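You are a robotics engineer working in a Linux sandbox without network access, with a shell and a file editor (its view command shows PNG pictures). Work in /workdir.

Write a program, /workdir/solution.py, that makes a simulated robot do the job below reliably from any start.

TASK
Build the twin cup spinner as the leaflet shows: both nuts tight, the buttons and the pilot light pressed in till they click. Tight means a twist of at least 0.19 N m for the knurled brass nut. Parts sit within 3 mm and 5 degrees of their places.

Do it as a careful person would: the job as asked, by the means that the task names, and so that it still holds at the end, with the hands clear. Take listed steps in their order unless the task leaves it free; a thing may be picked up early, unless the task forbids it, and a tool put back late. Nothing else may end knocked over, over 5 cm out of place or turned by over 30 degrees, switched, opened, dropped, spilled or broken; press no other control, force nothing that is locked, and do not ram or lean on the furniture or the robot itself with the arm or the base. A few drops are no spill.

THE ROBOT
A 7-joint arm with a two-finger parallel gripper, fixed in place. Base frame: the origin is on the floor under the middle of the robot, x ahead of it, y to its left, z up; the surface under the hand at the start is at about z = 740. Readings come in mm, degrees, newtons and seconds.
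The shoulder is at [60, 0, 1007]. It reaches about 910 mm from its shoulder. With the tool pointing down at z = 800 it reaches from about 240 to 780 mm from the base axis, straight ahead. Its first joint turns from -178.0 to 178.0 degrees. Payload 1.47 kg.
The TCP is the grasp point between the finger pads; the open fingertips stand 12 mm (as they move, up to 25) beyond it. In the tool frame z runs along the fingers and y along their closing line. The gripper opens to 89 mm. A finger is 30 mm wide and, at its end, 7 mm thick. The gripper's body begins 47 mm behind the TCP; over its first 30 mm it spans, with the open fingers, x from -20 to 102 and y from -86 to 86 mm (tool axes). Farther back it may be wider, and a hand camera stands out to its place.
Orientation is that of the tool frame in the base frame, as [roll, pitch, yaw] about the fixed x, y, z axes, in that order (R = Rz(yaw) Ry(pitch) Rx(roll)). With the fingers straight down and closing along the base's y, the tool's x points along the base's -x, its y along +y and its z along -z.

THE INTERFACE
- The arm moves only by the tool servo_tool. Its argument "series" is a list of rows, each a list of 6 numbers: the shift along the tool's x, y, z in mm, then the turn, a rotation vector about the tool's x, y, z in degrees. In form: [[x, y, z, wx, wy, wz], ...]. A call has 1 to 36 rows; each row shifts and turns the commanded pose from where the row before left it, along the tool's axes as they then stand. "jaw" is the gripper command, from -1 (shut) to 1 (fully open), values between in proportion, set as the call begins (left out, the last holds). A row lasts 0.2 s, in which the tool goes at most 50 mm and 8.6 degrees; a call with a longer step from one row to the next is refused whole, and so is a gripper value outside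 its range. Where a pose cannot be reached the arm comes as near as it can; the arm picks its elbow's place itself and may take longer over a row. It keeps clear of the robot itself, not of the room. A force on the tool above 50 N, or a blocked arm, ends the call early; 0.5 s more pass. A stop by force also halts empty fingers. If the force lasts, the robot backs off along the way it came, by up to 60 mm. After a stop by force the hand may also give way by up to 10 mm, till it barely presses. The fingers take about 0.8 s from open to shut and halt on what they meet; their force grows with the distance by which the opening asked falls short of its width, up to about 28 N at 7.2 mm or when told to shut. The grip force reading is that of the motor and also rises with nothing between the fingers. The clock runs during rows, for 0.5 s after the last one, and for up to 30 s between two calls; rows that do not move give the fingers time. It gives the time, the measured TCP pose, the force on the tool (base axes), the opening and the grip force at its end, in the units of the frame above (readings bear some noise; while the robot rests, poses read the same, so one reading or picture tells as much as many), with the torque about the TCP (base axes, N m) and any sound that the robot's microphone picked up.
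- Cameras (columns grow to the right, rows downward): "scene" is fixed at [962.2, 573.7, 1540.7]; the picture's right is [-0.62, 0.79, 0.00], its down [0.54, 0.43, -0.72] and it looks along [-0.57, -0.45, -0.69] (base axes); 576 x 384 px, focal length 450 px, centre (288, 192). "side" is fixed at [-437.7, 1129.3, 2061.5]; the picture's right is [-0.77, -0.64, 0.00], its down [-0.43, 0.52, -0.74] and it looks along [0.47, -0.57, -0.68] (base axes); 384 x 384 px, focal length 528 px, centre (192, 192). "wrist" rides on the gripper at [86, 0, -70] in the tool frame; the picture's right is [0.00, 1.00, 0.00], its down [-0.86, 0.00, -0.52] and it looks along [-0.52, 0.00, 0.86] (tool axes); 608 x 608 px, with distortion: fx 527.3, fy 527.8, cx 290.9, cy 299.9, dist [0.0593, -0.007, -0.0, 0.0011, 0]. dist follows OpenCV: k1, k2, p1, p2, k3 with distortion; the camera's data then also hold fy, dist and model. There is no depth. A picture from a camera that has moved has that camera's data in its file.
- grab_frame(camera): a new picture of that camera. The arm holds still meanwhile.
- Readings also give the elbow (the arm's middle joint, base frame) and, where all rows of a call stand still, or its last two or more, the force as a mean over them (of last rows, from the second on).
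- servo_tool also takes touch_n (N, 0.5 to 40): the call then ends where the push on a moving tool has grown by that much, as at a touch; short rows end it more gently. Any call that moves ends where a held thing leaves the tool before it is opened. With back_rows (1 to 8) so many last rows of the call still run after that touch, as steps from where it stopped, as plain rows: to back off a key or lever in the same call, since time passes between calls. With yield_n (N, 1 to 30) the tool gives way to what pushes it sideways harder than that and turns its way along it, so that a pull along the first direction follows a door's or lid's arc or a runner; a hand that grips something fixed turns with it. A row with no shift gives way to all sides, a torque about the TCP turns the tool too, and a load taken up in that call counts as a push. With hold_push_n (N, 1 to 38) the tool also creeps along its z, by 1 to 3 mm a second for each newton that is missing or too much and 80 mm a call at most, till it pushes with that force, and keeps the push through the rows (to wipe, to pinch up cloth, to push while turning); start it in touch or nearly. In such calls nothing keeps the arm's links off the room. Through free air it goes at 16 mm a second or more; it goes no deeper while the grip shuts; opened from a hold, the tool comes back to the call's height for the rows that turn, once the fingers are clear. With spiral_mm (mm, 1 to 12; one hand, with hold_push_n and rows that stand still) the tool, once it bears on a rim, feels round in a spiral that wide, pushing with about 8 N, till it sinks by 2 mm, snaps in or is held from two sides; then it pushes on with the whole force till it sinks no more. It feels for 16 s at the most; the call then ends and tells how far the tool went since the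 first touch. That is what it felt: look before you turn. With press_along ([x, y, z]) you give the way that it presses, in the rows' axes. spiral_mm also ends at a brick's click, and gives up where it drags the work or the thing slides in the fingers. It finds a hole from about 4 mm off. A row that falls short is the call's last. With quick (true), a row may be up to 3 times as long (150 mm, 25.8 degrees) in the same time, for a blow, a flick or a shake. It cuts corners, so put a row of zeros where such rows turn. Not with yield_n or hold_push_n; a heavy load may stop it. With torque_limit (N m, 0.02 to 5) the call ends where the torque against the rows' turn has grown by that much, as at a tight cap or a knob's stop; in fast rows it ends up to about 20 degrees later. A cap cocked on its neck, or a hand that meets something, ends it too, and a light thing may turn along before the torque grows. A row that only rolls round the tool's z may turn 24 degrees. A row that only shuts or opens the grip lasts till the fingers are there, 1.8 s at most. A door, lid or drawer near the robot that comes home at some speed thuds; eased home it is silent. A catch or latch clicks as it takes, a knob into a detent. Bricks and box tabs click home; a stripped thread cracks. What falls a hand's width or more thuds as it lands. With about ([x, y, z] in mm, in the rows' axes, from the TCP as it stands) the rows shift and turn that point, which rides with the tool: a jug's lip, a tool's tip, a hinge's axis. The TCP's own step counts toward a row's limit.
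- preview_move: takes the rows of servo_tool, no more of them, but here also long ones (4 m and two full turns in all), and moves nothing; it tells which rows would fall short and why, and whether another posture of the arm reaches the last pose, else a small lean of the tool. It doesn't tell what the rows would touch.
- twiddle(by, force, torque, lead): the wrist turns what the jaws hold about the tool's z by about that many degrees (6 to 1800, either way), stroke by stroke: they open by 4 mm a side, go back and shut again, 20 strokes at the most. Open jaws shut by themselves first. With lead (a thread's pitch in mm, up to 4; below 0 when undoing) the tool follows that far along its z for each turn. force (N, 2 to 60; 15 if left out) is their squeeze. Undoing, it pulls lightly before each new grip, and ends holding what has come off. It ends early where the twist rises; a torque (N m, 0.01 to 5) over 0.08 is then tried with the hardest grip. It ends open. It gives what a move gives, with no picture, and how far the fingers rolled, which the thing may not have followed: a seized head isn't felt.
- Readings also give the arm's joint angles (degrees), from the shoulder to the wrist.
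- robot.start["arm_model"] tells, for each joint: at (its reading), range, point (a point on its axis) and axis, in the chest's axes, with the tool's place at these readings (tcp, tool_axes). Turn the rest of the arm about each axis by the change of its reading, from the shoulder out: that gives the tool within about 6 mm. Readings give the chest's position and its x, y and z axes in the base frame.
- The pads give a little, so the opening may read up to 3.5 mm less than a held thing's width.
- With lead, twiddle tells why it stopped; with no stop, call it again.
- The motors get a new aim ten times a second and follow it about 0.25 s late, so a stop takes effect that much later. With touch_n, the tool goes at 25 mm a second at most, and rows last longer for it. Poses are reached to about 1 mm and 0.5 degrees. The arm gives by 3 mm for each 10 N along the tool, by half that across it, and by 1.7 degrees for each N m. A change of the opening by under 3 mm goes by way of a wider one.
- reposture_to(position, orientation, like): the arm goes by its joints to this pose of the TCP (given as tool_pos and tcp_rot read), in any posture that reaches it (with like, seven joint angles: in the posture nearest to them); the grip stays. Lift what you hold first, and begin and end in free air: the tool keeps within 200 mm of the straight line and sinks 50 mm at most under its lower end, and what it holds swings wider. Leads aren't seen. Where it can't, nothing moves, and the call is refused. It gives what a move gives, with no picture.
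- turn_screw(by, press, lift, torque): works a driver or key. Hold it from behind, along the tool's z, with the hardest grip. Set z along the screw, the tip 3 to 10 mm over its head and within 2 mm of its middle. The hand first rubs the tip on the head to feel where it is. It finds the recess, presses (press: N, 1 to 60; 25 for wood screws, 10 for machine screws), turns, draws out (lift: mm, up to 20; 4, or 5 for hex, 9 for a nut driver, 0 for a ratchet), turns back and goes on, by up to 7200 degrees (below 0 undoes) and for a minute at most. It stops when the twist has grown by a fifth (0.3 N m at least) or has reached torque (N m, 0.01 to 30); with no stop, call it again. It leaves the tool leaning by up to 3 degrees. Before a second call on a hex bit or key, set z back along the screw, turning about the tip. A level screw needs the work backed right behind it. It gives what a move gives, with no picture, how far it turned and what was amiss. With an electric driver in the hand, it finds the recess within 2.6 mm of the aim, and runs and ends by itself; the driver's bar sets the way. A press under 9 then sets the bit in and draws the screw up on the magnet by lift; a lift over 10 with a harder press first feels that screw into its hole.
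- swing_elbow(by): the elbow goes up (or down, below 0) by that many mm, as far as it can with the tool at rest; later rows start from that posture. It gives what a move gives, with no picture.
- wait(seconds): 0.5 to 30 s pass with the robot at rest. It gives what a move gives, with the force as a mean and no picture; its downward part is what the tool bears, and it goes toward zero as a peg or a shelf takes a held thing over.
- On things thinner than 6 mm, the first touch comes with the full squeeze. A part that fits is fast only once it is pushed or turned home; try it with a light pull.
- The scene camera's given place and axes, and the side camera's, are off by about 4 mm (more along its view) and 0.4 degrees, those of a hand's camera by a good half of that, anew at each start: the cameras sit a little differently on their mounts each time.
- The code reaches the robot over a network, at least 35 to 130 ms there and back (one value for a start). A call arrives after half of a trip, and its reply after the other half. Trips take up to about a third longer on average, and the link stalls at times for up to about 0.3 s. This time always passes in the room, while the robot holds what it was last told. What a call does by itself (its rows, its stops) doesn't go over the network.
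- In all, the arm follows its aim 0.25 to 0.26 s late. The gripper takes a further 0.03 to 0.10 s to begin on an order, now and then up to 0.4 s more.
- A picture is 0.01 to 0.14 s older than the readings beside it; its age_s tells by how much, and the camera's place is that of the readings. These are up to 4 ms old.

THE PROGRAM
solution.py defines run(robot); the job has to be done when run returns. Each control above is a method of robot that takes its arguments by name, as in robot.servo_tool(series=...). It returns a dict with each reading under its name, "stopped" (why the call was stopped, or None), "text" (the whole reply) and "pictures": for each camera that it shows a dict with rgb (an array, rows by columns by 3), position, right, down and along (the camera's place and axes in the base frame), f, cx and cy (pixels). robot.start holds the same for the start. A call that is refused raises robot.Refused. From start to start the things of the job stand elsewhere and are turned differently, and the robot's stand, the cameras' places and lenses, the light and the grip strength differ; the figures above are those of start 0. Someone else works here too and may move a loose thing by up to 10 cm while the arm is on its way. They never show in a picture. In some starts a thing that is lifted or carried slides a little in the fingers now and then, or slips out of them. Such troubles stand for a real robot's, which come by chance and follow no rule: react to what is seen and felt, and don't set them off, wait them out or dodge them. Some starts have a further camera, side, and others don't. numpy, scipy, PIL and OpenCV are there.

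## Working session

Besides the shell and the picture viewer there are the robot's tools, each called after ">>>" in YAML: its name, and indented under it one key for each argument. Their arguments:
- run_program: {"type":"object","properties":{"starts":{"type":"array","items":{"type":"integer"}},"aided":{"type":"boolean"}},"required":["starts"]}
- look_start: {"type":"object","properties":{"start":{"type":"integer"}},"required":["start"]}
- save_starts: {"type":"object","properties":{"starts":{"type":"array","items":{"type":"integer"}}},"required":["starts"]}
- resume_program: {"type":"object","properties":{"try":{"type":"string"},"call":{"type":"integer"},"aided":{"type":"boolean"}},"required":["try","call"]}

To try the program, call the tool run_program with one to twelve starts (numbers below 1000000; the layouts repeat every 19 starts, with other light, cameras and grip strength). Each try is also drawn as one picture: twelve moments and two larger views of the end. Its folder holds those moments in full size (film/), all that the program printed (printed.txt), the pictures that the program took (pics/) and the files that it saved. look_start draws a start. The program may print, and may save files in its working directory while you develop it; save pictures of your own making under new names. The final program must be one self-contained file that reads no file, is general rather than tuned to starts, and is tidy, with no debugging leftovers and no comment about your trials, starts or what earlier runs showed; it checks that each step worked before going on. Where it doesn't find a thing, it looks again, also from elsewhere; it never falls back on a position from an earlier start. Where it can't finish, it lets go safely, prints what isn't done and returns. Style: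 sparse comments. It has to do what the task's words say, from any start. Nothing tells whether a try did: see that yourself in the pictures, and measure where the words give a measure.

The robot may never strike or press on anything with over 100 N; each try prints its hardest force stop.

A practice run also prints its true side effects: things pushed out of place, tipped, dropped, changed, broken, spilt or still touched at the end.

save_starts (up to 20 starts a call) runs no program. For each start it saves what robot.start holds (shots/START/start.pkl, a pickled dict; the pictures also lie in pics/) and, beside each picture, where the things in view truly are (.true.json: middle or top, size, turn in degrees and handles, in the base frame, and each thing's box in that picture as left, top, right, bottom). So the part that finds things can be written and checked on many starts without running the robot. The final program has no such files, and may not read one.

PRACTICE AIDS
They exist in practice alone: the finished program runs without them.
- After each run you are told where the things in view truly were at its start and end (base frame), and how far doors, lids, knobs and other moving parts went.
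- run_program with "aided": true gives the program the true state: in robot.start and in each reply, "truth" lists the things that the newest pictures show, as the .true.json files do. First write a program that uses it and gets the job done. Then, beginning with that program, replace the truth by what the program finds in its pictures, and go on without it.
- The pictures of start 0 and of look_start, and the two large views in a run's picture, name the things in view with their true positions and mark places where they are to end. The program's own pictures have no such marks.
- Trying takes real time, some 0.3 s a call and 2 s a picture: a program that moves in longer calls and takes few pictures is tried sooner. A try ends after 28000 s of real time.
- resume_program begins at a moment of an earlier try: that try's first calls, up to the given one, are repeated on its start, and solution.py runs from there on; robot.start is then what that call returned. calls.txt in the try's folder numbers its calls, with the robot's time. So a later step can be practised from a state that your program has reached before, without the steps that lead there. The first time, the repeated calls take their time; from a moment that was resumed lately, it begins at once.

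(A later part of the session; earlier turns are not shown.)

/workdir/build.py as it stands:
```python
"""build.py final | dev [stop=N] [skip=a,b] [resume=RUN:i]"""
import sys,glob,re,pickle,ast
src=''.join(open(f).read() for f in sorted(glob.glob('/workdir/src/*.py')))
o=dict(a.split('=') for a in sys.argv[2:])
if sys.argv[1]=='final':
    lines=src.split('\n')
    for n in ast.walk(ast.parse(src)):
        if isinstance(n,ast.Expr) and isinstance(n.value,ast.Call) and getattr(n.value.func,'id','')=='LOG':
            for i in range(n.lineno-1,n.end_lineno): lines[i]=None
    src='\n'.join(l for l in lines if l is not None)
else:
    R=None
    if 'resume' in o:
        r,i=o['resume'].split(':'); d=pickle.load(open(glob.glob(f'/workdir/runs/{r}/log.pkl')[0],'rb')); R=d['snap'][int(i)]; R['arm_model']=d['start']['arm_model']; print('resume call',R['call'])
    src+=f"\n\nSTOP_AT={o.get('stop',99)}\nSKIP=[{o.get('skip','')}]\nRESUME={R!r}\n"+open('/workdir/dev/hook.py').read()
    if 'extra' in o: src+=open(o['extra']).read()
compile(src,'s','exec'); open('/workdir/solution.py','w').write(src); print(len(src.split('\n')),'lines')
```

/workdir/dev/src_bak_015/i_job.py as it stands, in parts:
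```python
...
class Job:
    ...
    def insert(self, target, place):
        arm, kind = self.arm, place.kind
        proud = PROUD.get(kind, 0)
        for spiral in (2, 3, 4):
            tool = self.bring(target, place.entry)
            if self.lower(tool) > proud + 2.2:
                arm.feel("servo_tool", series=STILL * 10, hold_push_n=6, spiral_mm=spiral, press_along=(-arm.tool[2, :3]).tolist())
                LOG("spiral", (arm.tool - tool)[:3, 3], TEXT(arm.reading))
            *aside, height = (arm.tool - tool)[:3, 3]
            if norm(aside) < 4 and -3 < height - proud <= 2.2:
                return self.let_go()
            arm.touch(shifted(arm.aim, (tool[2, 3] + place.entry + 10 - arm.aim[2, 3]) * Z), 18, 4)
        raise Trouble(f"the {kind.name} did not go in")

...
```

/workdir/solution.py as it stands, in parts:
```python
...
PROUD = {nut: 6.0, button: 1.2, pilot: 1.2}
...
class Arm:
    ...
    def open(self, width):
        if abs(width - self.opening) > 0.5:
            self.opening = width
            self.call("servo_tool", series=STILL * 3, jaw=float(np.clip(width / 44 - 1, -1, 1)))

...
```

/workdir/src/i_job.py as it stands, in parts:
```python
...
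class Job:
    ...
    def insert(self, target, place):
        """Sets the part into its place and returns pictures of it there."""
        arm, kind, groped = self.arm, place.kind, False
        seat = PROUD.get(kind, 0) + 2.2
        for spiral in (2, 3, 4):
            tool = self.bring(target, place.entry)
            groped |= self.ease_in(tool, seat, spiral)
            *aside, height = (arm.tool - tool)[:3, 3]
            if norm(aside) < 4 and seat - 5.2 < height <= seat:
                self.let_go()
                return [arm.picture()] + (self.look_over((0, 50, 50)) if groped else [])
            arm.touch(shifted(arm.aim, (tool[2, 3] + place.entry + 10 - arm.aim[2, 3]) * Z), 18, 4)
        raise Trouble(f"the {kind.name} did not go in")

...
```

```bash
cd /workdir && export OMP_NUM_THREADS=1 OPENBLAS_NUM_THREADS=1 && python3 - <<'E'
p='src/i_job.py'; s=open(p).read()
a='''        seat = PROUD.get(kind, 0) + 2.2
'''
b='''        proud = PROUD.get(kind, 0)
        seat = proud + max(2.2, place.entry / 30)
'''
assert a in s; s=s.replace(a,b)
a='seat - 5.2 < height <= seat'; assert a in s; s=s.replace(a,'proud - 3 < height <= seat')
open(p,'w').write(s)
E
python3 build.py final; grep -nE "LOG|SHOW|TEXT|_ST\b|pickle|open\(f|truth|start ?[0-9]" solution.py; awk 'length>132{print FILENAME": "FNR": "length}' solution.py; sed -n 1,330p solution.py
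```

```text
1997 lines
solution.py: 1454: 134
"""Builds the twin cup spinner. Lengths are in mm, poses are 4 x 4 matrices."""
import collections
import contextlib
import functools
import itertools

import cv2
import numpy as np
from scipy.fft import fft2, fftfreq, ifft2
from scipy.optimize import least_squares
from scipy.spatial.transform import Rotation

X, Y, Z = np.eye(3)
norm = np.linalg.norm


# ---------------------------------------------------------------- geometry

def unit(v):
    v = np.asarray(v, float)
    return v / np.maximum(norm(v, axis=-1, keepdims=True), 1e-9)


def turn(axis, degrees):
    return Rotation.from_rotvec(unit(axis) * np.radians(degrees)).as_matrix()


def pose(p=(0, 0, 0), R=None):
    T = np.eye(4)
    T[:3, 3] = p
    if R is not None:
        T[:3, :3] = R
    return T


def inv(T):
    return pose(-T[:3, :3].T @ T[:3, 3], T[:3, :3].T)


def apply(T, points):
    return np.asarray(points, float) @ T[:3, :3].T + T[:3, 3]


def shifted(T, d):
    return pose(T[:3, 3] + d, T[:3, :3])


def rotvec(R):
    return Rotation.from_matrix(R).as_rotvec()


def small_pose(d):
    return pose(d[:3], Rotation.from_rotvec(d[3:6]).as_matrix())


def angle(a, b):
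    return float(np.degrees(np.arccos(np.clip(unit(a) @ unit(b), -1, 1))))


def swing(a, b):
    """The shortest turn that takes direction a to b."""
    axis = np.cross(a, b)
    if norm(axis) < 1e-6:
        axis = np.cross(a, X if abs(unit(a)[0]) < 0.9 else Y)
    return turn(axis, angle(a, b))


def frame_yz(y, z):
    z = unit(z)
    y = unit(y - (y @ z) * z)
    return np.column_stack([np.cross(y, z), y, z])


def heading(v):
    return float(np.degrees(np.arctan2(v[1], v[0])))


def wrap(degrees):
    return (degrees + 180) % 360 - 180


def ramp(x, zero, one):
    return np.clip((x - zero) / (one - zero), 0, 1)


def best(scored, count):
    return [item for _, item in sorted(scored, key=lambda row: -row[0])[:count]]


# ---------------------------------------------------------------- shapes

SHADED = ["steel", "purple", "grey", "pink"]


def box(xs, ys, zs, stuff, soft=0.0):
    """A box whose edges are rounded by soft."""
    low, high = np.sort([xs, ys, zs], 1).T.astype(float)
    return dict(T=pose((low + high) / 2), half=(high - low) / 2, slope=None, stuff=stuff, soft=soft)


def rod(radius, span, stuff, soft=0.0, at=(0, 0, 0), axis=Z):
    """A cylinder, or a cone for a pair of radii, over a span of its axis."""
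    r0, r1 = np.broadcast_to(radius, 2)
    half = np.array([r0 + r1, r0 + r1, span[1] - span[0]]) / 2
    T = pose(np.array(at) + axis * np.mean(span), swing(Z, axis))
    return dict(T=T, half=half, slope=(r1 - r0) / (2 * half[2]), stuff=stuff, soft=soft)


def walls(at, half, thick, zs, stuff, soft=0.0):
    (x, y), (a, b) = at, half
    return [side for s in (-1, 1) for side in (
        box((x + s * a, x + s * (a - thick)), (y - b, y + b), zs, stuff, soft),
        box((x - a + thick / 2, x + a - thick / 2), (y + s * b, y + s * (b - thick)), zs, stuff, soft))]


class Shape:
    """A union of boxes and rods, with points along its edges and over its skin."""

    def __init__(self, solids, pitch):
        self.solids, self.pitch = solids, pitch
        self.R = np.array([s["T"][:3, :3] for s in solids])
        self.p = np.array([s["T"][:3, 3] for s in solids])
        self.half = np.array([s["half"] for s in solids])
        self.round = np.array([s["slope"] is not None for s in solids])
        self.slope = np.array([s["slope"] or 0.0 for s in solids])
        self.soft = np.array([s["soft"] for s in solids])
        self.stuff = np.array([s["stuff"] for s in solids] + ["air"])
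        self.edge, self.tangent, self.edge_of = self.gather(self.rims)
        self.skin, self.normal, self.skin_of = self.gather(self.faces, lift=0.1)
        self.cloud = np.vstack([self.edge, self.skin])
        self.radius = norm(self.cloud, axis=1).max()

    def steps(self, half, pitch=None):
        n = max(1, int(round(2 * half / (pitch or self.pitch))))
        return ((np.arange(n) + 0.5) / n * 2 - 1) * half

    def ring(self, radius, pitch=None):
        a = self.steps(np.pi * max(radius, 2), pitch) / max(radius, 2)
        return np.column_stack([np.cos(a), np.sin(a), 0 * a])

    def rims(self, half, slope):
        if slope is not None:
            for z in (-half[2], half[2]):
                out = self.ring(half[0], min(self.pitch, half[0] / 2))
                yield out * (half[0] + slope * z) + z * Z, np.cross(Z, out)
            return
        for k, a, b in itertools.product(range(3), (-1, 1), (-1, 1)):
            along = np.eye(3)[k]
            yield np.outer(self.steps(half[k]), along) + np.roll([0, a, b], k) * half, along

    def faces(self, half, slope):
        pitch = 1.6 * self.pitch
        if slope is not None:
            out = self.ring(half[0], pitch)
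            for z in self.steps(half[2], pitch):
                yield out * (half[0] + slope * z) + z * Z, unit(out - slope * Z)
            for s in (-1, 1):
                middle = (half[0] + slope * s * half[2]) / 2
                for r in middle + self.steps(middle, pitch):
                    yield self.ring(r, pitch) * r + s * half[2] * Z, s * Z
            return
        for k, s in itertools.product(range(3), (-1, 1)):
            spans = [[s * half[j]] if j == k else self.steps(half[j], pitch) for j in range(3)]
            yield np.array(list(itertools.product(*spans))), s * np.eye(3)[k]

    def gather(self, source, lift=0.0):
        rows = [(apply(s["T"], p), np.broadcast_to(d, p.shape) @ s["T"][:3, :3].T, np.full(len(p), i))
                for i, s in enumerate(self.solids) for p, d in source(s["half"], s["slope"])]
        points, directions, owner = (np.concatenate(column) for column in zip(*rows))
        outside = self.distance(points + lift * directions) > (0.01 if lift else -0.1)
        return points[outside], directions[outside], owner[outside]

    def distance(self, points):
        """Signed distance of points from the shape."""
        local = (points[None] - self.p[:, None]) @ self.R
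        d = np.abs(local) - self.half[:, None]
        rods = local[self.round]
        d[self.round, :, 0] = (norm(rods[..., :2], axis=2) - self.half[self.round, :1]
                               - self.slope[self.round, None] * np.clip(rods[..., 2], -self.half[self.round, 2:],
                                                                        self.half[self.round, 2:]))
        d[self.round, :, 1] = -1e3
        return (norm(np.maximum(d, 0), axis=2) + np.minimum(d.max(2), 0)).min(0)

    def cast(self, eye, rays, shrink=0.0):
        """For each ray the distance to the first solid it meets, that solid (-1: none) and the face's axis."""
        o = (eye - self.p)[:, None] @ self.R
        d = rays @ self.R
        d[np.abs(d) < 1e-9] = 1e-9
        half = np.maximum(self.half - shrink, 1e-3)[:, None]
        near, far = (-np.sign(d) * half - o) / d, (np.sign(d) * half - o) / d
        k = self.round
        if k.any():
            o, d, slope = o[k], d[k], self.slope[k, None]
            r, dr = half[k, :, 0] + slope * o[..., 2], slope * d[..., 2]
            a = (d[..., :2] ** 2).sum(2) - dr ** 2
            b = (o[..., :2] * d[..., :2]).sum(2) - r * dr
            square = b * b - a * ((o[..., :2] ** 2).sum(2) - r * r)
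            root = np.sqrt(np.maximum(square, 0))
            enter = np.where((a < 0) & (dr < 0), -1e9, (-b - root) / a)
            near[k, :, 0] = near[k, :, 1] = np.where(square < 0, 1e9, enter)
            far[k, :, 0] = far[k, :, 1] = np.where((a < 0) & (dr > 0), 1e8, (-b + root) / a)
        first = near.max(2)
        first[(first > far.min(2)) | (first < 0)] = 1e9
        solid, ray = first.argmin(0), np.arange(len(rays))
        depth = first[solid, ray]
        return depth, np.where(depth < 1e9, solid, -1), near[solid, ray].argmax(1)

    def hides(self, eye, points, shrink=0.08):
        return self.cast(eye, unit(points - eye), shrink)[0] < norm(points - eye, axis=1) - 0.3

    def outline(self, eye, pixel):
        """The edges that show from the eye: points, tangents, the stuff on both sides and their solids."""
        rows = [(self.edge, self.tangent, self.edge_of)]
        for i in np.flatnonzero(self.round & (self.half[:, 2] > 0.3)):
            o, (r, _, h), slope = (eye - self.p[i]) @ self.R[i], self.half[i], self.slope[i]
            cosine = (r + slope * o[2]) / max(norm(o[:2]), 1e-6)
            for s in (-1, 1) if abs(cosine) < 1 else ():
                a = np.arctan2(o[1], o[0]) + s * np.arccos(cosine)
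                out = np.array([np.cos(a), np.sin(a), 0])
                p = (r * out + np.outer(self.steps(h), Z + slope * out)) @ self.R[i].T + self.p[i]
                rows.append((p, np.tile(self.R[i] @ unit(Z + slope * out), (len(p), 1)), np.full(len(p), i)))
        points, tangents, owner = (np.concatenate(column) for column in zip(*rows))
        seen = ~self.hides(eye, points)
        points, tangents, owner = points[seen], tangents[seen], owner[seen]
        rays = unit(points - eye)
        aside = unit(np.cross(rays, tangents))
        across = 1.5 * pixel * aside
        (d0, s0, f0), (d1, s1, f1) = (self.cast(eye, unit(rays + s * across)) for s in (-1, 1))
        sides = np.column_stack([self.stuff[s0], self.stuff[s1]])
        close = [self.stuff[self.cast(eye, unit(rays + s * across))[1]] for s in (-0.15, 0.15)]
        border = (sides[:, 0] != sides[:, 1]) & (close[0] != close[1])
        crease = (sides[:, 0] == sides[:, 1]) & np.isin(sides[:, 0], SHADED) & ((f0 != f1) | (np.abs(d0 - d1) > 6))
        real = border | crease
        points = points - (self.soft[owner] * self.bulge(points, owner, aside))[:, None] * aside
        return points[real], tangents[real], sides[real], owner[real]

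    def bulge(self, points, owner, aside):
        """How far sharp edges stand out past ones rounded by 1, seen from the side."""
        local = np.einsum("ni,nij->nj", points - self.p[owner], self.R[owner])
        corner = np.sign(local)
        corner[self.round[owner], :2] = unit(local[self.round[owner], :2])
        reach = np.einsum("nij,nj,ni->n", self.R[owner], corner, aside)
        return reach - np.clip(reach, -1, 1)


# ---------------------------------------------------------------- models
# The work frame lies on the board under the plate, with x away from the robot and y toward the motors.

TABLE, PLATE_TOP, STUD_TOP = -12.0, 6.0, 118.0
SIDES = (-1, 1)

PLATE = Shape([box((-105, 105), (-137, 155), (0, PLATE_TOP), "plate")] + [solid for s in SIDES for solid in (
    *walls((42 * s, 118), (26.3, 13.3), 2.5, (PLATE_TOP, 49), "black"),
    *walls((42 * s, -12), (24.4, 8.3), 2.7, (PLATE_TOP, 20), "black"),
    *walls((42 * s, -86), (30.7, 43.8), 2.7, (PLATE_TOP, 11), "black"),
    box((17 * s, 67 * s), (106, 130), (PLATE_TOP, 37), "black"),
    rod(3, (PLATE_TOP, STUD_TOP), "steel", at=(84 * s, 124, 0)))], 5)

RACKS = Shape([box((-3, 113), ys, (0, 33), "wood") for ys in ((-198, -184), (-312, -298))]
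              + [box((-64, -46), (y - 5, y + 5), (0, 17), "wood") for y in (-195, -255, -315, -375)]
              + [rod(r, (0, 8), "wood", at=(-155, y, 0)) for r, y in ((11, 110), (13, 170), (13, 230))]
              + [rod(3, (0, 22), "wood", at=(-80, y, 0)) for y in (320, 380)], 8)

FURNITURE = Shape([box((-200, 140), (-421, 421), (TABLE, 0), "wood"), box((-450, 430), (-750, -690), (TABLE, 700), "wall")]
                  + [box((172 + 15 * k, 430), (-310, 190), (TABLE, 15 + 23 * k), "card") for k in range(13)], 60)

MOTOR = Shape([box((-22, -2), (-23, 23), (-26, 26), "steel", 2),
               rod(13.5, (-38, -22), "brass", 3, at=(0, 0, 4), axis=X),
               rod(3, (-2, 12), "steel", at=(0, 0, 2), axis=X),
               box((12, 16), (-9.45, 9.45), (-7.2, 8), "black"),
               box((12, 38), (-9.45, 9.45), (-7.2, -4.5), "black")]
              + [box((12, 38), (6.7 * s, 9.45 * s), (-7.2, 8), "black") for s in SIDES], 3)

TUBE = Shape([rod(6.92, (-47, 47), "steel")] + [rod(4.3, (47 * s - 0.05, 47 * s + 0.05), "hole") for s in SIDES], 3.5)

HOOD = Shape([box((-26.5, 26.5), (-100, 100), (46, 49), "purple"),
              box((-26.5, -23.5), (-100, 100), (-49, 49), "purple"),
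              box((23.5, 26.5), (-100, 100), (16.5, 49), "purple"),
              box((-22.3, 22.3), (-100.05, -99.95), (-12, 18), "label")]
             + [box((23.5, 26.5), ys, (-49, 49), "purple") for ys in ((-100, -49), (-35, 35), (49, 100))]
             + [box((-26.5, 26.5), (97 * s, 100 * s), (-49, 49), "purple") for s in SIDES]
             + [rod(r, (48.95, 49.05), "hole", at=(0, y, 0))
                for r, y in ((3.6, -84), (8.1, -38), (6.1, 0), (8.1, 38), (3.6, 84))], 6)

# Polished brass mirrors the colours around it, so close up a nut is known by its outline alone.
NUT, PLAIN_NUT = (Shape([rod(12.45, (-2.9, 7), stuff), rod(7, (-7, -2.9), stuff)]
                        + [rod(3.7, (7 * s - 0.05, 7 * s + 0.05), "hole") for s in SIDES], 2) for stuff in ("brass", "steel"))

BUTTON = Shape([rod(7.8, (-11, -3.5), "black", 1), rod(10.65, (-3.5, 4.9), "steel"), rod(8.85, (4.9, 9.7), "red", 1.2)], 1.8)

PILOT = Shape([rod(5.7, (-11, -3.1), "black", 1), rod(8.25, (-3.1, 5.1), "steel"), rod(6.35, (5.1, 10), "green", 1.3)], 1.5)

POST = Shape([box((-5, 5), (-20.9, 20.9), (-23, 15.4), "grey")]
             + [box((-5, 5), ys, (-23, 22.4), "grey") for ys in ((-20.9, -14.5), (-7.5, 7.5), (14.5, 20.9))], 2.3)

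ROLLER = Shape([rod(3, (-5.8, 5.8), "steel")] + [rod(8.9, span, "yellow", 1.2) for span in ((5.8, 13.5), (-13.5, -5.8))], 1.8)

PAN = Shape([box((-39.8, 39.8), (-26.9, 26.9), (-8, -5.3), "pink", 3.8),
             *walls((0, 0), (39.8, 26.9), 2.8, (-5.4, 8.2), "pink", 1)], 4)

FOAM_ARM = Shape([box((-5.9, 5.9), (-5.9, 5.9), (-105, -80), "steel"), rod(10.9, (-80, 34.4), "white"),
                  rod(23.8, (34.4, 94.2), "orange"), rod((23.8, 18.7), (94.2, 105), "orange")], 3.5)


def fingertip(width):
    """How far the fingertips stand beyond the TCP."""
    return np.sqrt(55 ** 2 - (width / 2 - 8.9) ** 2) - 29.9


@functools.lru_cache(None)
def fingers(width):
    h, t = width / 2, fingertip(width)
    return Shape([solid for s in SIDES for solid in (
        box((-15, 15), (s * h, s * (h + 7)), (t - 39, t), "black"),
        box((-11, 11), (s * h, s * (h + 13)), (t - 39, t - 15), "black"),
        box((-17, 17), (s * (h + 2), s * (h + 19)), (t - 56, t - 38), "black"),
        box((-19, 19), (s * (h + 2), s * (h + 35)), (-48, t - 55), "black"))], 4)


PALM = Shape([box((-22, 104), (-86, 86), (-77, -47), "black"), box((-45, 125), (-86, 86), (-180, -77), "black")], 9)


# ---------------------------------------------------------------- pictures

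# stuff: hue, half its range, least chroma
TINTS = {"red": (8, 21, 0.5), "pink": (-18, 19, 0.28), "purple": (-47, 24, 0.28), "green": (145, 38, 0.35),
         "orange": (58, 10, 0.8), "yellow": (81, 12, 0.6), "brass": (83, 17, 0.56)}
WOOD = np.array([180, 153, 118])
```

```bash
cd /workdir && sed -n 1450,1457p solution.py; python3 - <<'E'
import ast,collections,re
src=open('solution.py').read(); t=ast.parse(src)
words=collections.Counter(re.findall(r'[A-Za-z_]\w*',src))
for n in ast.walk(t):
    if isinstance(n,(ast.FunctionDef,ast.ClassDef)) and words[n.name]<2 and not n.name.startswith('__'): print('unused def',n.name,n.lineno)
for n in t.body:
    if isinstance(n,ast.Assign):
        for x in ast.walk(n):
            if isinstance(x,ast.Name) and isinstance(x.ctx,ast.Store) and words[x.id]<2: print('unused global',x.id)
for f in ast.walk(t):
    if isinstance(f,ast.FunctionDef):
        st={x.id for x in ast.walk(f) if isinstance(x,ast.Name) and isinstance(x.ctx,ast.Store)}|{a.arg for a in f.args.args}
        ld={x.id for x in ast.walk(f) if isinstance(x,ast.Name) and isinstance(x.ctx,ast.Load)}
        u=st-ld-{'_','self'}
        if u: print(f.name,f.lineno,u)
at=collections.Counter()
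for x in ast.walk(t):
    if isinstance(x,ast.Attribute): at[(x.attr,type(x.ctx).__name__)]+=1
print([a for a,c in at if c=='Store' and (a,'Load') not in at])
E
sed -n 330,580p solution.py
```

```text
        heights = low + np.array([0, 15, 30, 50, 70, 90, 110, 135, 160, 200, 250, 300])
        rungs = list(zip(self.ladder(start, heights, arm.joints), self.ladder(goal, heights, arm.solve([goal], spare=1)[0])))
        for relief, tuck, ((first, a), (_, b)) in itertools.product((self.lofty, self.wide, self.near), (0, 0.3, 1), rungs):
            stops = [a, *(q + tuck * np.nan_to_num(TUCKED - q) for q in (a, b) if tuck), b]
            q = np.vstack([np.linspace(p, n, 25 + 24 * int(np.degrees(abs(n[0] - p[0])) / 55))[1:] for p, n in zip(stops, stops[1:])])
            if self.headroom(relief, arm.poses(q), q, load) > 12:
                return first, q.reshape(-1, 24, 7)
        raise Trouble("there is no free way")
[]

def likeness(stuff, rgb):
    """How much colours look like a stuff, from 0 to 1; None for a stuff with no colour of its own."""
    if stuff not in TINTS and stuff not in ("black", "grey", "white"):
        return None
    logs = np.log(rgb + 4)
    a, b = logs[..., 0] - logs[..., 1], logs[..., 1] - logs[..., 2]
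    chroma, light = np.hypot(a, b), rgb[..., 1]
    if stuff in TINTS:
        hue, half, least = TINTS[stuff]
        off = np.abs(wrap(np.degrees(np.arctan2(b, a)) - hue))
        return ramp(off, half + 4, half - 4) * ramp(chroma, 0.8 * least, 1.2 * least)
    if stuff == "black":
        return ramp(light, 100, 60) * ramp(chroma, 0.7, 0.45)
    return ramp(chroma, 0.36, 0.22) * (ramp(light, 50, 100) if stuff == "white" else ramp(light, 190, 150))


def sample(image, uv):
    flat = np.ascontiguousarray(uv, np.float32).reshape(-1, uv.shape[-2], 2)
    out = cv2.remap(image, flat, None, cv2.INTER_LINEAR, borderMode=cv2.BORDER_REPLICATE)
    return out.reshape(uv.shape[:-1] + image.shape[2:])


class Camera:
    """What is known of the wrist camera: its mount, its colour gains and the work frame that it looks at."""

    def __init__(self, picture, tool):
        self.mount = inv(tool) @ pose(picture["position"], frame_yz(np.array(picture["down"]), picture["along"]))
        self.gain = np.ones(3, np.float32)
        self.work = np.eye(4)


class View:
    def __init__(self, picture, camera, hand, width):
        self.rgb, self.camera, self.hand, self.fingers = picture["rgb"], camera, hand, fingers(round(width))
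        self.focal = np.array([picture["f"], picture.get("fy", picture["f"])])
        self.centre = np.array([picture["cx"], picture["cy"]])
        self.dist = np.array(picture.get("dist", np.zeros(5)), float)
        self.size = np.array(self.rgb.shape[1::-1])
        self.smooth = cv2.GaussianBlur(self.rgb.astype(np.float32), (0, 0), 0.7)

    @property
    def tool(self):
        return inv(self.camera.work) @ self.hand

    @property
    def T(self):
        return self.tool @ self.camera.mount

    @property
    def eye(self):
        return self.T[:3, 3]

    def colours(self, uv):
        return sample(self.smooth, uv) * self.camera.gain

    def project(self, points):
        local = apply(inv(self.T), points)
        depth = np.maximum(local[..., 2], 5)
        x, y = np.clip(local[..., 0] / depth, -1.5, 1.5), np.clip(local[..., 1] / depth, -1.5, 1.5)
        k1, k2, p1, p2, k3 = self.dist
        r2 = x * x + y * y
        radial = 1 + r2 * (k1 + r2 * (k2 + r2 * k3))
        return np.stack([x * radial + 2 * p1 * x * y + p2 * (r2 + 2 * x * x),
                         y * radial + 2 * p2 * x * y + p1 * (r2 + 2 * y * y)], -1) * self.focal + self.centre

    def rays(self, uv):
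        K = np.array([[self.focal[0], 0, self.centre[0]], [0, self.focal[1], self.centre[1]], [0, 0, 1]])
        xy = cv2.undistortPoints(np.array(uv, float).reshape(-1, 1, 2), K, self.dist)[:, 0]
        return unit(np.column_stack([xy, np.ones(len(xy))])) @ self.T[:3, :3].T

    def at_height(self, uv, z):
        rays = self.rays(uv)
        return self.eye + rays * ((z - self.eye[2]) / np.minimum(rays[:, 2], -0.05))[:, None]

    def shows(self, points, others=()):
        """Which points lie in the picture, hidden neither by the fingers nor by other shapes."""
        uv, eye = self.project(points), self.eye
        seen = ((uv > 3) & (uv < self.size - 4)).all(1)
        if not seen.any():
            return seen
        middle = points[seen].mean(0)
        ray, spread = unit(middle - eye), norm(points[seen] - middle, axis=1).max()
        for shape, T in [(self.fingers, self.tool), *others]:
            if seen.any() and norm(np.cross(T[:3, 3] - eye, ray)) < shape.radius + spread:
                back = inv(T)
                shrink = -0.3 if shape is self.fingers else 0.8
                seen[seen] = ~shape.hides(apply(back, eye), apply(back, points[seen]), shrink)
        return seen


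Edges = collections.namedtuple("Edges", "points pixels normal offset worth sure")


def match(shape, T, view, reach, others):
    """Seeks the shape's edges in a picture, up to reach pixels across their run."""
    points, tangents, sides, _ = shape.outline(apply(inv(T), view.eye), 1 / view.focal[0])
    seen = view.shows(apply(T, points), others)
    if seen.sum() < 4:
        return None
    points, tangents, sides = points[seen], tangents[seen], sides[seen]
    uv = view.project(apply(T, points))
    along = unit(view.project(apply(T, points + 0.1 * tangents)) - uv)
    normal = along[:, ::-1] * (-1, 1)
    steps = np.arange(-reach - 2.5, reach + 2.6, 0.5)
    lines = uv[:, None] + steps[:, None] * normal[:, None]
    left, middle, right = view.colours(np.array([lines + k * along[:, None] for k in (-1.5, 0, 1.5)]))
    profile, steps = (left + middle + right) / 3, steps[4:-4]
    slope = profile[:, 5:-3] - profile[:, 3:-5]
    steep = norm(slope, axis=2)
    sure = (steep - 0.5 * norm((right - left)[:, 4:-4], axis=2) - 1) / (profile[:, 4:-4, 1] + 40)
    sure = np.maximum(sure, 0) / (np.abs(sure) + 0.04)
    sure[:, 1:-1] *= (steep[:, 1:-1] >= steep[:, 2:]) & (steep[:, 1:-1] > steep[:, :-2])
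    sure[:, [0, -1]] = 0
    dark = np.isin(sides, ("black", "hole"))
    sure[slope.sum(2) * (1.0 * dark[:, :1] - dark[:, 1:]) < 0] *= 0.2
    border = sides[:, 0] != sides[:, 1]
    for stuff in set(sides[border].flat):
        rows = border & (sides == stuff).any(1)
        like = likeness(stuff, profile[rows])
        if like is not None:
            first = sides[rows, :1] == stuff
            inner, outer = np.where(first, like[:, :-8], like[:, 8:]), np.where(first, like[:, 8:], like[:, :-8])
            trust = 0.75 if stuff in TINTS else 0.4
            outer *= ~(sides[rows] == "hole").any(1, keepdims=True) * (1 if stuff in TINTS else 0.3)
            sure[rows] *= (1 - trust * (1 - inner)) * (1 - 0.8 * trust * outer)
    row, k = np.arange(len(uv)), (sure * np.exp(-(steps / reach) ** 2)).argmax(1).clip(1, len(steps) - 2)
    a, b, c = steep[row, k - 1], steep[row, k], steep[row, k + 1]
    offset = steps[k] + np.clip(0.25 * (a - c) / np.minimum(a - 2 * b + c, -1e-6), -0.25, 0.25)
    return Edges(points, uv + offset[:, None] * normal, normal, offset, np.where(border, 1, 0.5), sure[row, k])


def fit(shape, T, views, slack, reaches=(6, 3, 2), others=(), axes=np.eye(3), mount_slack=(1e-4, 1e-4), prior=None):
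    """Lays the shape's edges on the pictures; slack is how far it may be off along and about the axes."""
    camera, prior = views[0].camera, T if prior is None else prior
    slack = np.r_[slack, np.repeat(mount_slack, 3)] * np.tile(np.repeat([1, np.pi / 180], 3), 2)
    mount = camera.mount
    for reach in reaches:
        found = [(view, match(shape, T, view, reach, others)) for view in views]
        for _ in range(3):
            moved = inv(mount) @ camera.mount
            H = np.diag(slack ** -2.0)
            g = H @ np.r_[(T[:3, 3] - prior[:3, 3]) @ axes, rotvec(T[:3, :3] @ prior[:3, :3].T) @ axes,
                          moved[:3, 3], rotvec(moved[:3, :3])]
            for view, edges in found:
                if edges is None:
                    continue
                points, pixels, normal, _, worth, sure = edges
                C, points = view.T, apply(T, points)
                miss = ((view.project(points) - pixels) * normal).sum(1)
                local = apply(inv(C), points)
                pull = np.column_stack([normal, -(normal * local[:, :2]).sum(1) / local[:, 2]])
                pull *= view.focal[0] / local[:, 2:]
                force = pull @ C[:3, :3].T
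                J = np.hstack([force @ axes, np.cross(points - T[:3, 3], force) @ axes, -pull, -np.cross(local, pull)])
                scale = max(0.7, reach / 2.5)
                weight = worth * sure / (scale ** 2 + miss ** 2) / 3
                H += J.T @ (J * weight[:, None])
                g += J.T @ (weight * miss)
            step = -np.linalg.solve(H, g)
            T = pose(T[:3, 3] + axes @ step[:3], Rotation.from_rotvec(axes @ step[3:6]).as_matrix() @ T[:3, :3])
            if mount_slack[0] > 0.01:
                camera.mount = camera.mount @ small_pose(step[6:])
    return T


def facing(shape, T, view):
    """The skin that faces the camera: points, their stuff and how large they look."""
    eye = apply(inv(T), view.eye)
    area = (unit(eye - shape.skin) * shape.normal).sum(1)
    front = area > 0.15
    front[front] = ~shape.hides(eye, shape.skin[front])
    return apply(T, shape.skin[front]), shape.stuff[shape.skin_of[front]], area[front] * (1.6 * shape.pitch) ** 2


def colouring(shape, colours, stuffs, area):
    """For each stuff, how much of its skin has a fitting colour, and how much shows."""
    tally = {}
    for stuff in set(stuffs):
        rows = stuffs == stuff
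        like = likeness(stuff, colours[rows])
        if like is None:
            foreign = [likeness(other, colours[rows]) for other in set(shape.stuff) & set(TINTS)]
            if stuff == "hole" or not foreign:
                continue
            like = 1 - 0.6 * np.max(foreign, 0)
        tally[stuff] = np.array([like @ area[rows], area[rows].sum()])
    return tally


def blend(tallies):
    sums = [sum(tally.get(stuff, 0) for tally in tallies) for stuff in set().union(*tallies)]
    return np.average([good / total for good, total in sums], weights=[total ** 0.5 for _, total in sums]) if sums else 1.0


def hits(edges, reach):
    return np.minimum(1, 1.5 * edges.sure) * np.exp(-(1.2 * edges.offset / reach) ** 2)


def agreement(shape, T, views, others=(), reach=2):
    """How well the pictures bear out a pose, from 0 to 1."""
    found, expected, tallies = 0.0, 3.0, []
    for view in views:
        edges = match(shape, T, view, reach, others)
        if edges is None:
            continue
        parallel = (edges.normal @ edges.normal.T) ** 40 @ edges.worth
        found += np.average(hits(edges, reach), weights=edges.worth / np.sqrt(parallel)) * edges.worth.sum()
        expected += edges.worth.sum()
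        points, stuffs, area = facing(shape, T, view)
        seen = view.shows(points, others)
        if seen.any():
            tallies.append(colouring(shape, view.colours(view.project(points[seen])), stuffs[seen], area[seen]))
    return found / expected * blend(tallies)


def in_line(pixels, normals, others, span):
    """How many other pixels lie along the edge through each pixel, within a span."""
    apart = others - pixels[:, None]
    return ((np.abs(apart @ normals[..., None])[..., 0] < 2) & (norm(apart, axis=2) < span)).sum(1)


def duel(shape, poses, views, others):
    """By how many edge points the first of two poses beats the second, where their outlines differ."""
    lead = 0.0
    for view in views:
        both = [match(shape, T, view, 3, others) for T in poses]
        if all(both):
            a, b = (view.project(apply(T, edges.points)) for T, edges in zip(poses, both))
            span = 0.8 * shape.pitch * view.focal[0] / norm(poses[0][:3, 3] - view.eye)
            for sign, edges, own, other in ((1, both[0], a, b), (-1, both[1], b, a)):
                evidence = (hits(edges, 3) - 0.3 * edges.worth ** 0.5) / in_line(own, edges.normal, own, span / 2)
                lead += sign * evidence[in_line(own, edges.normal, other, span + 2) == 0].sum()
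    return lead


# ---------------------------------------------------------------- kinds of parts

SPIN = [turn(Z, a) for a in range(0, 360, 15)]
SAME, HALF, QUARTERS, FLIP = SPIN[:1], SPIN[::12], SPIN[::6], turn(X, 180)
SPIN_AND_FLIP = SPIN + [FLIP @ S for S in SPIN]

STANDOFF = 50
MAKESHIFT = 120  # grips of this cost only serve to bring a part to a better spot

Grip = collections.namedtuple("Grip", "T width cost")


def grips(centres, axes, width, depths, offsets=(0,), cost=0.0):
    """Ways to take a part across an axis; depths are those of the fingertips past the centre, the best first."""
    return [Grip(pose(centre, frame_yz(axis, turn(axis, pitch) @ (-X if abs(axis[2]) > 0.1 else -Z)))
```

```bash
cd /workdir && export OMP_NUM_THREADS=1 OPENBLAS_NUM_THREADS=1 && python3 - <<'E'
p='src/h_plan.py'; s=open(p).read()
a='''            q = np.vstack([np.linspace(p, n, 25 + 24 * int(np.degrees(abs(n[0] - p[0])) / 55))[1:] for p, n in zip(stops, stops[1:])])
'''
b='''            q = np.vstack([np.linspace(p, n, 25 + 24 * int(np.degrees(abs(n[0] - p[0])) / 55))[1:]
                           for p, n in zip(stops, stops[1:])])
'''
assert a in s; s=s.replace(a,b); open(p,'w').write(s)
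E
python3 build.py final && cp solution.py dev/final_024.py && cp -r src dev/src_bak_024 && md5sum solution.py && python3 -c "import solution"
```

```text
1998 lines
f9f19f2b21cfdfddb0aa7ac132a5b7c3  solution.py
```

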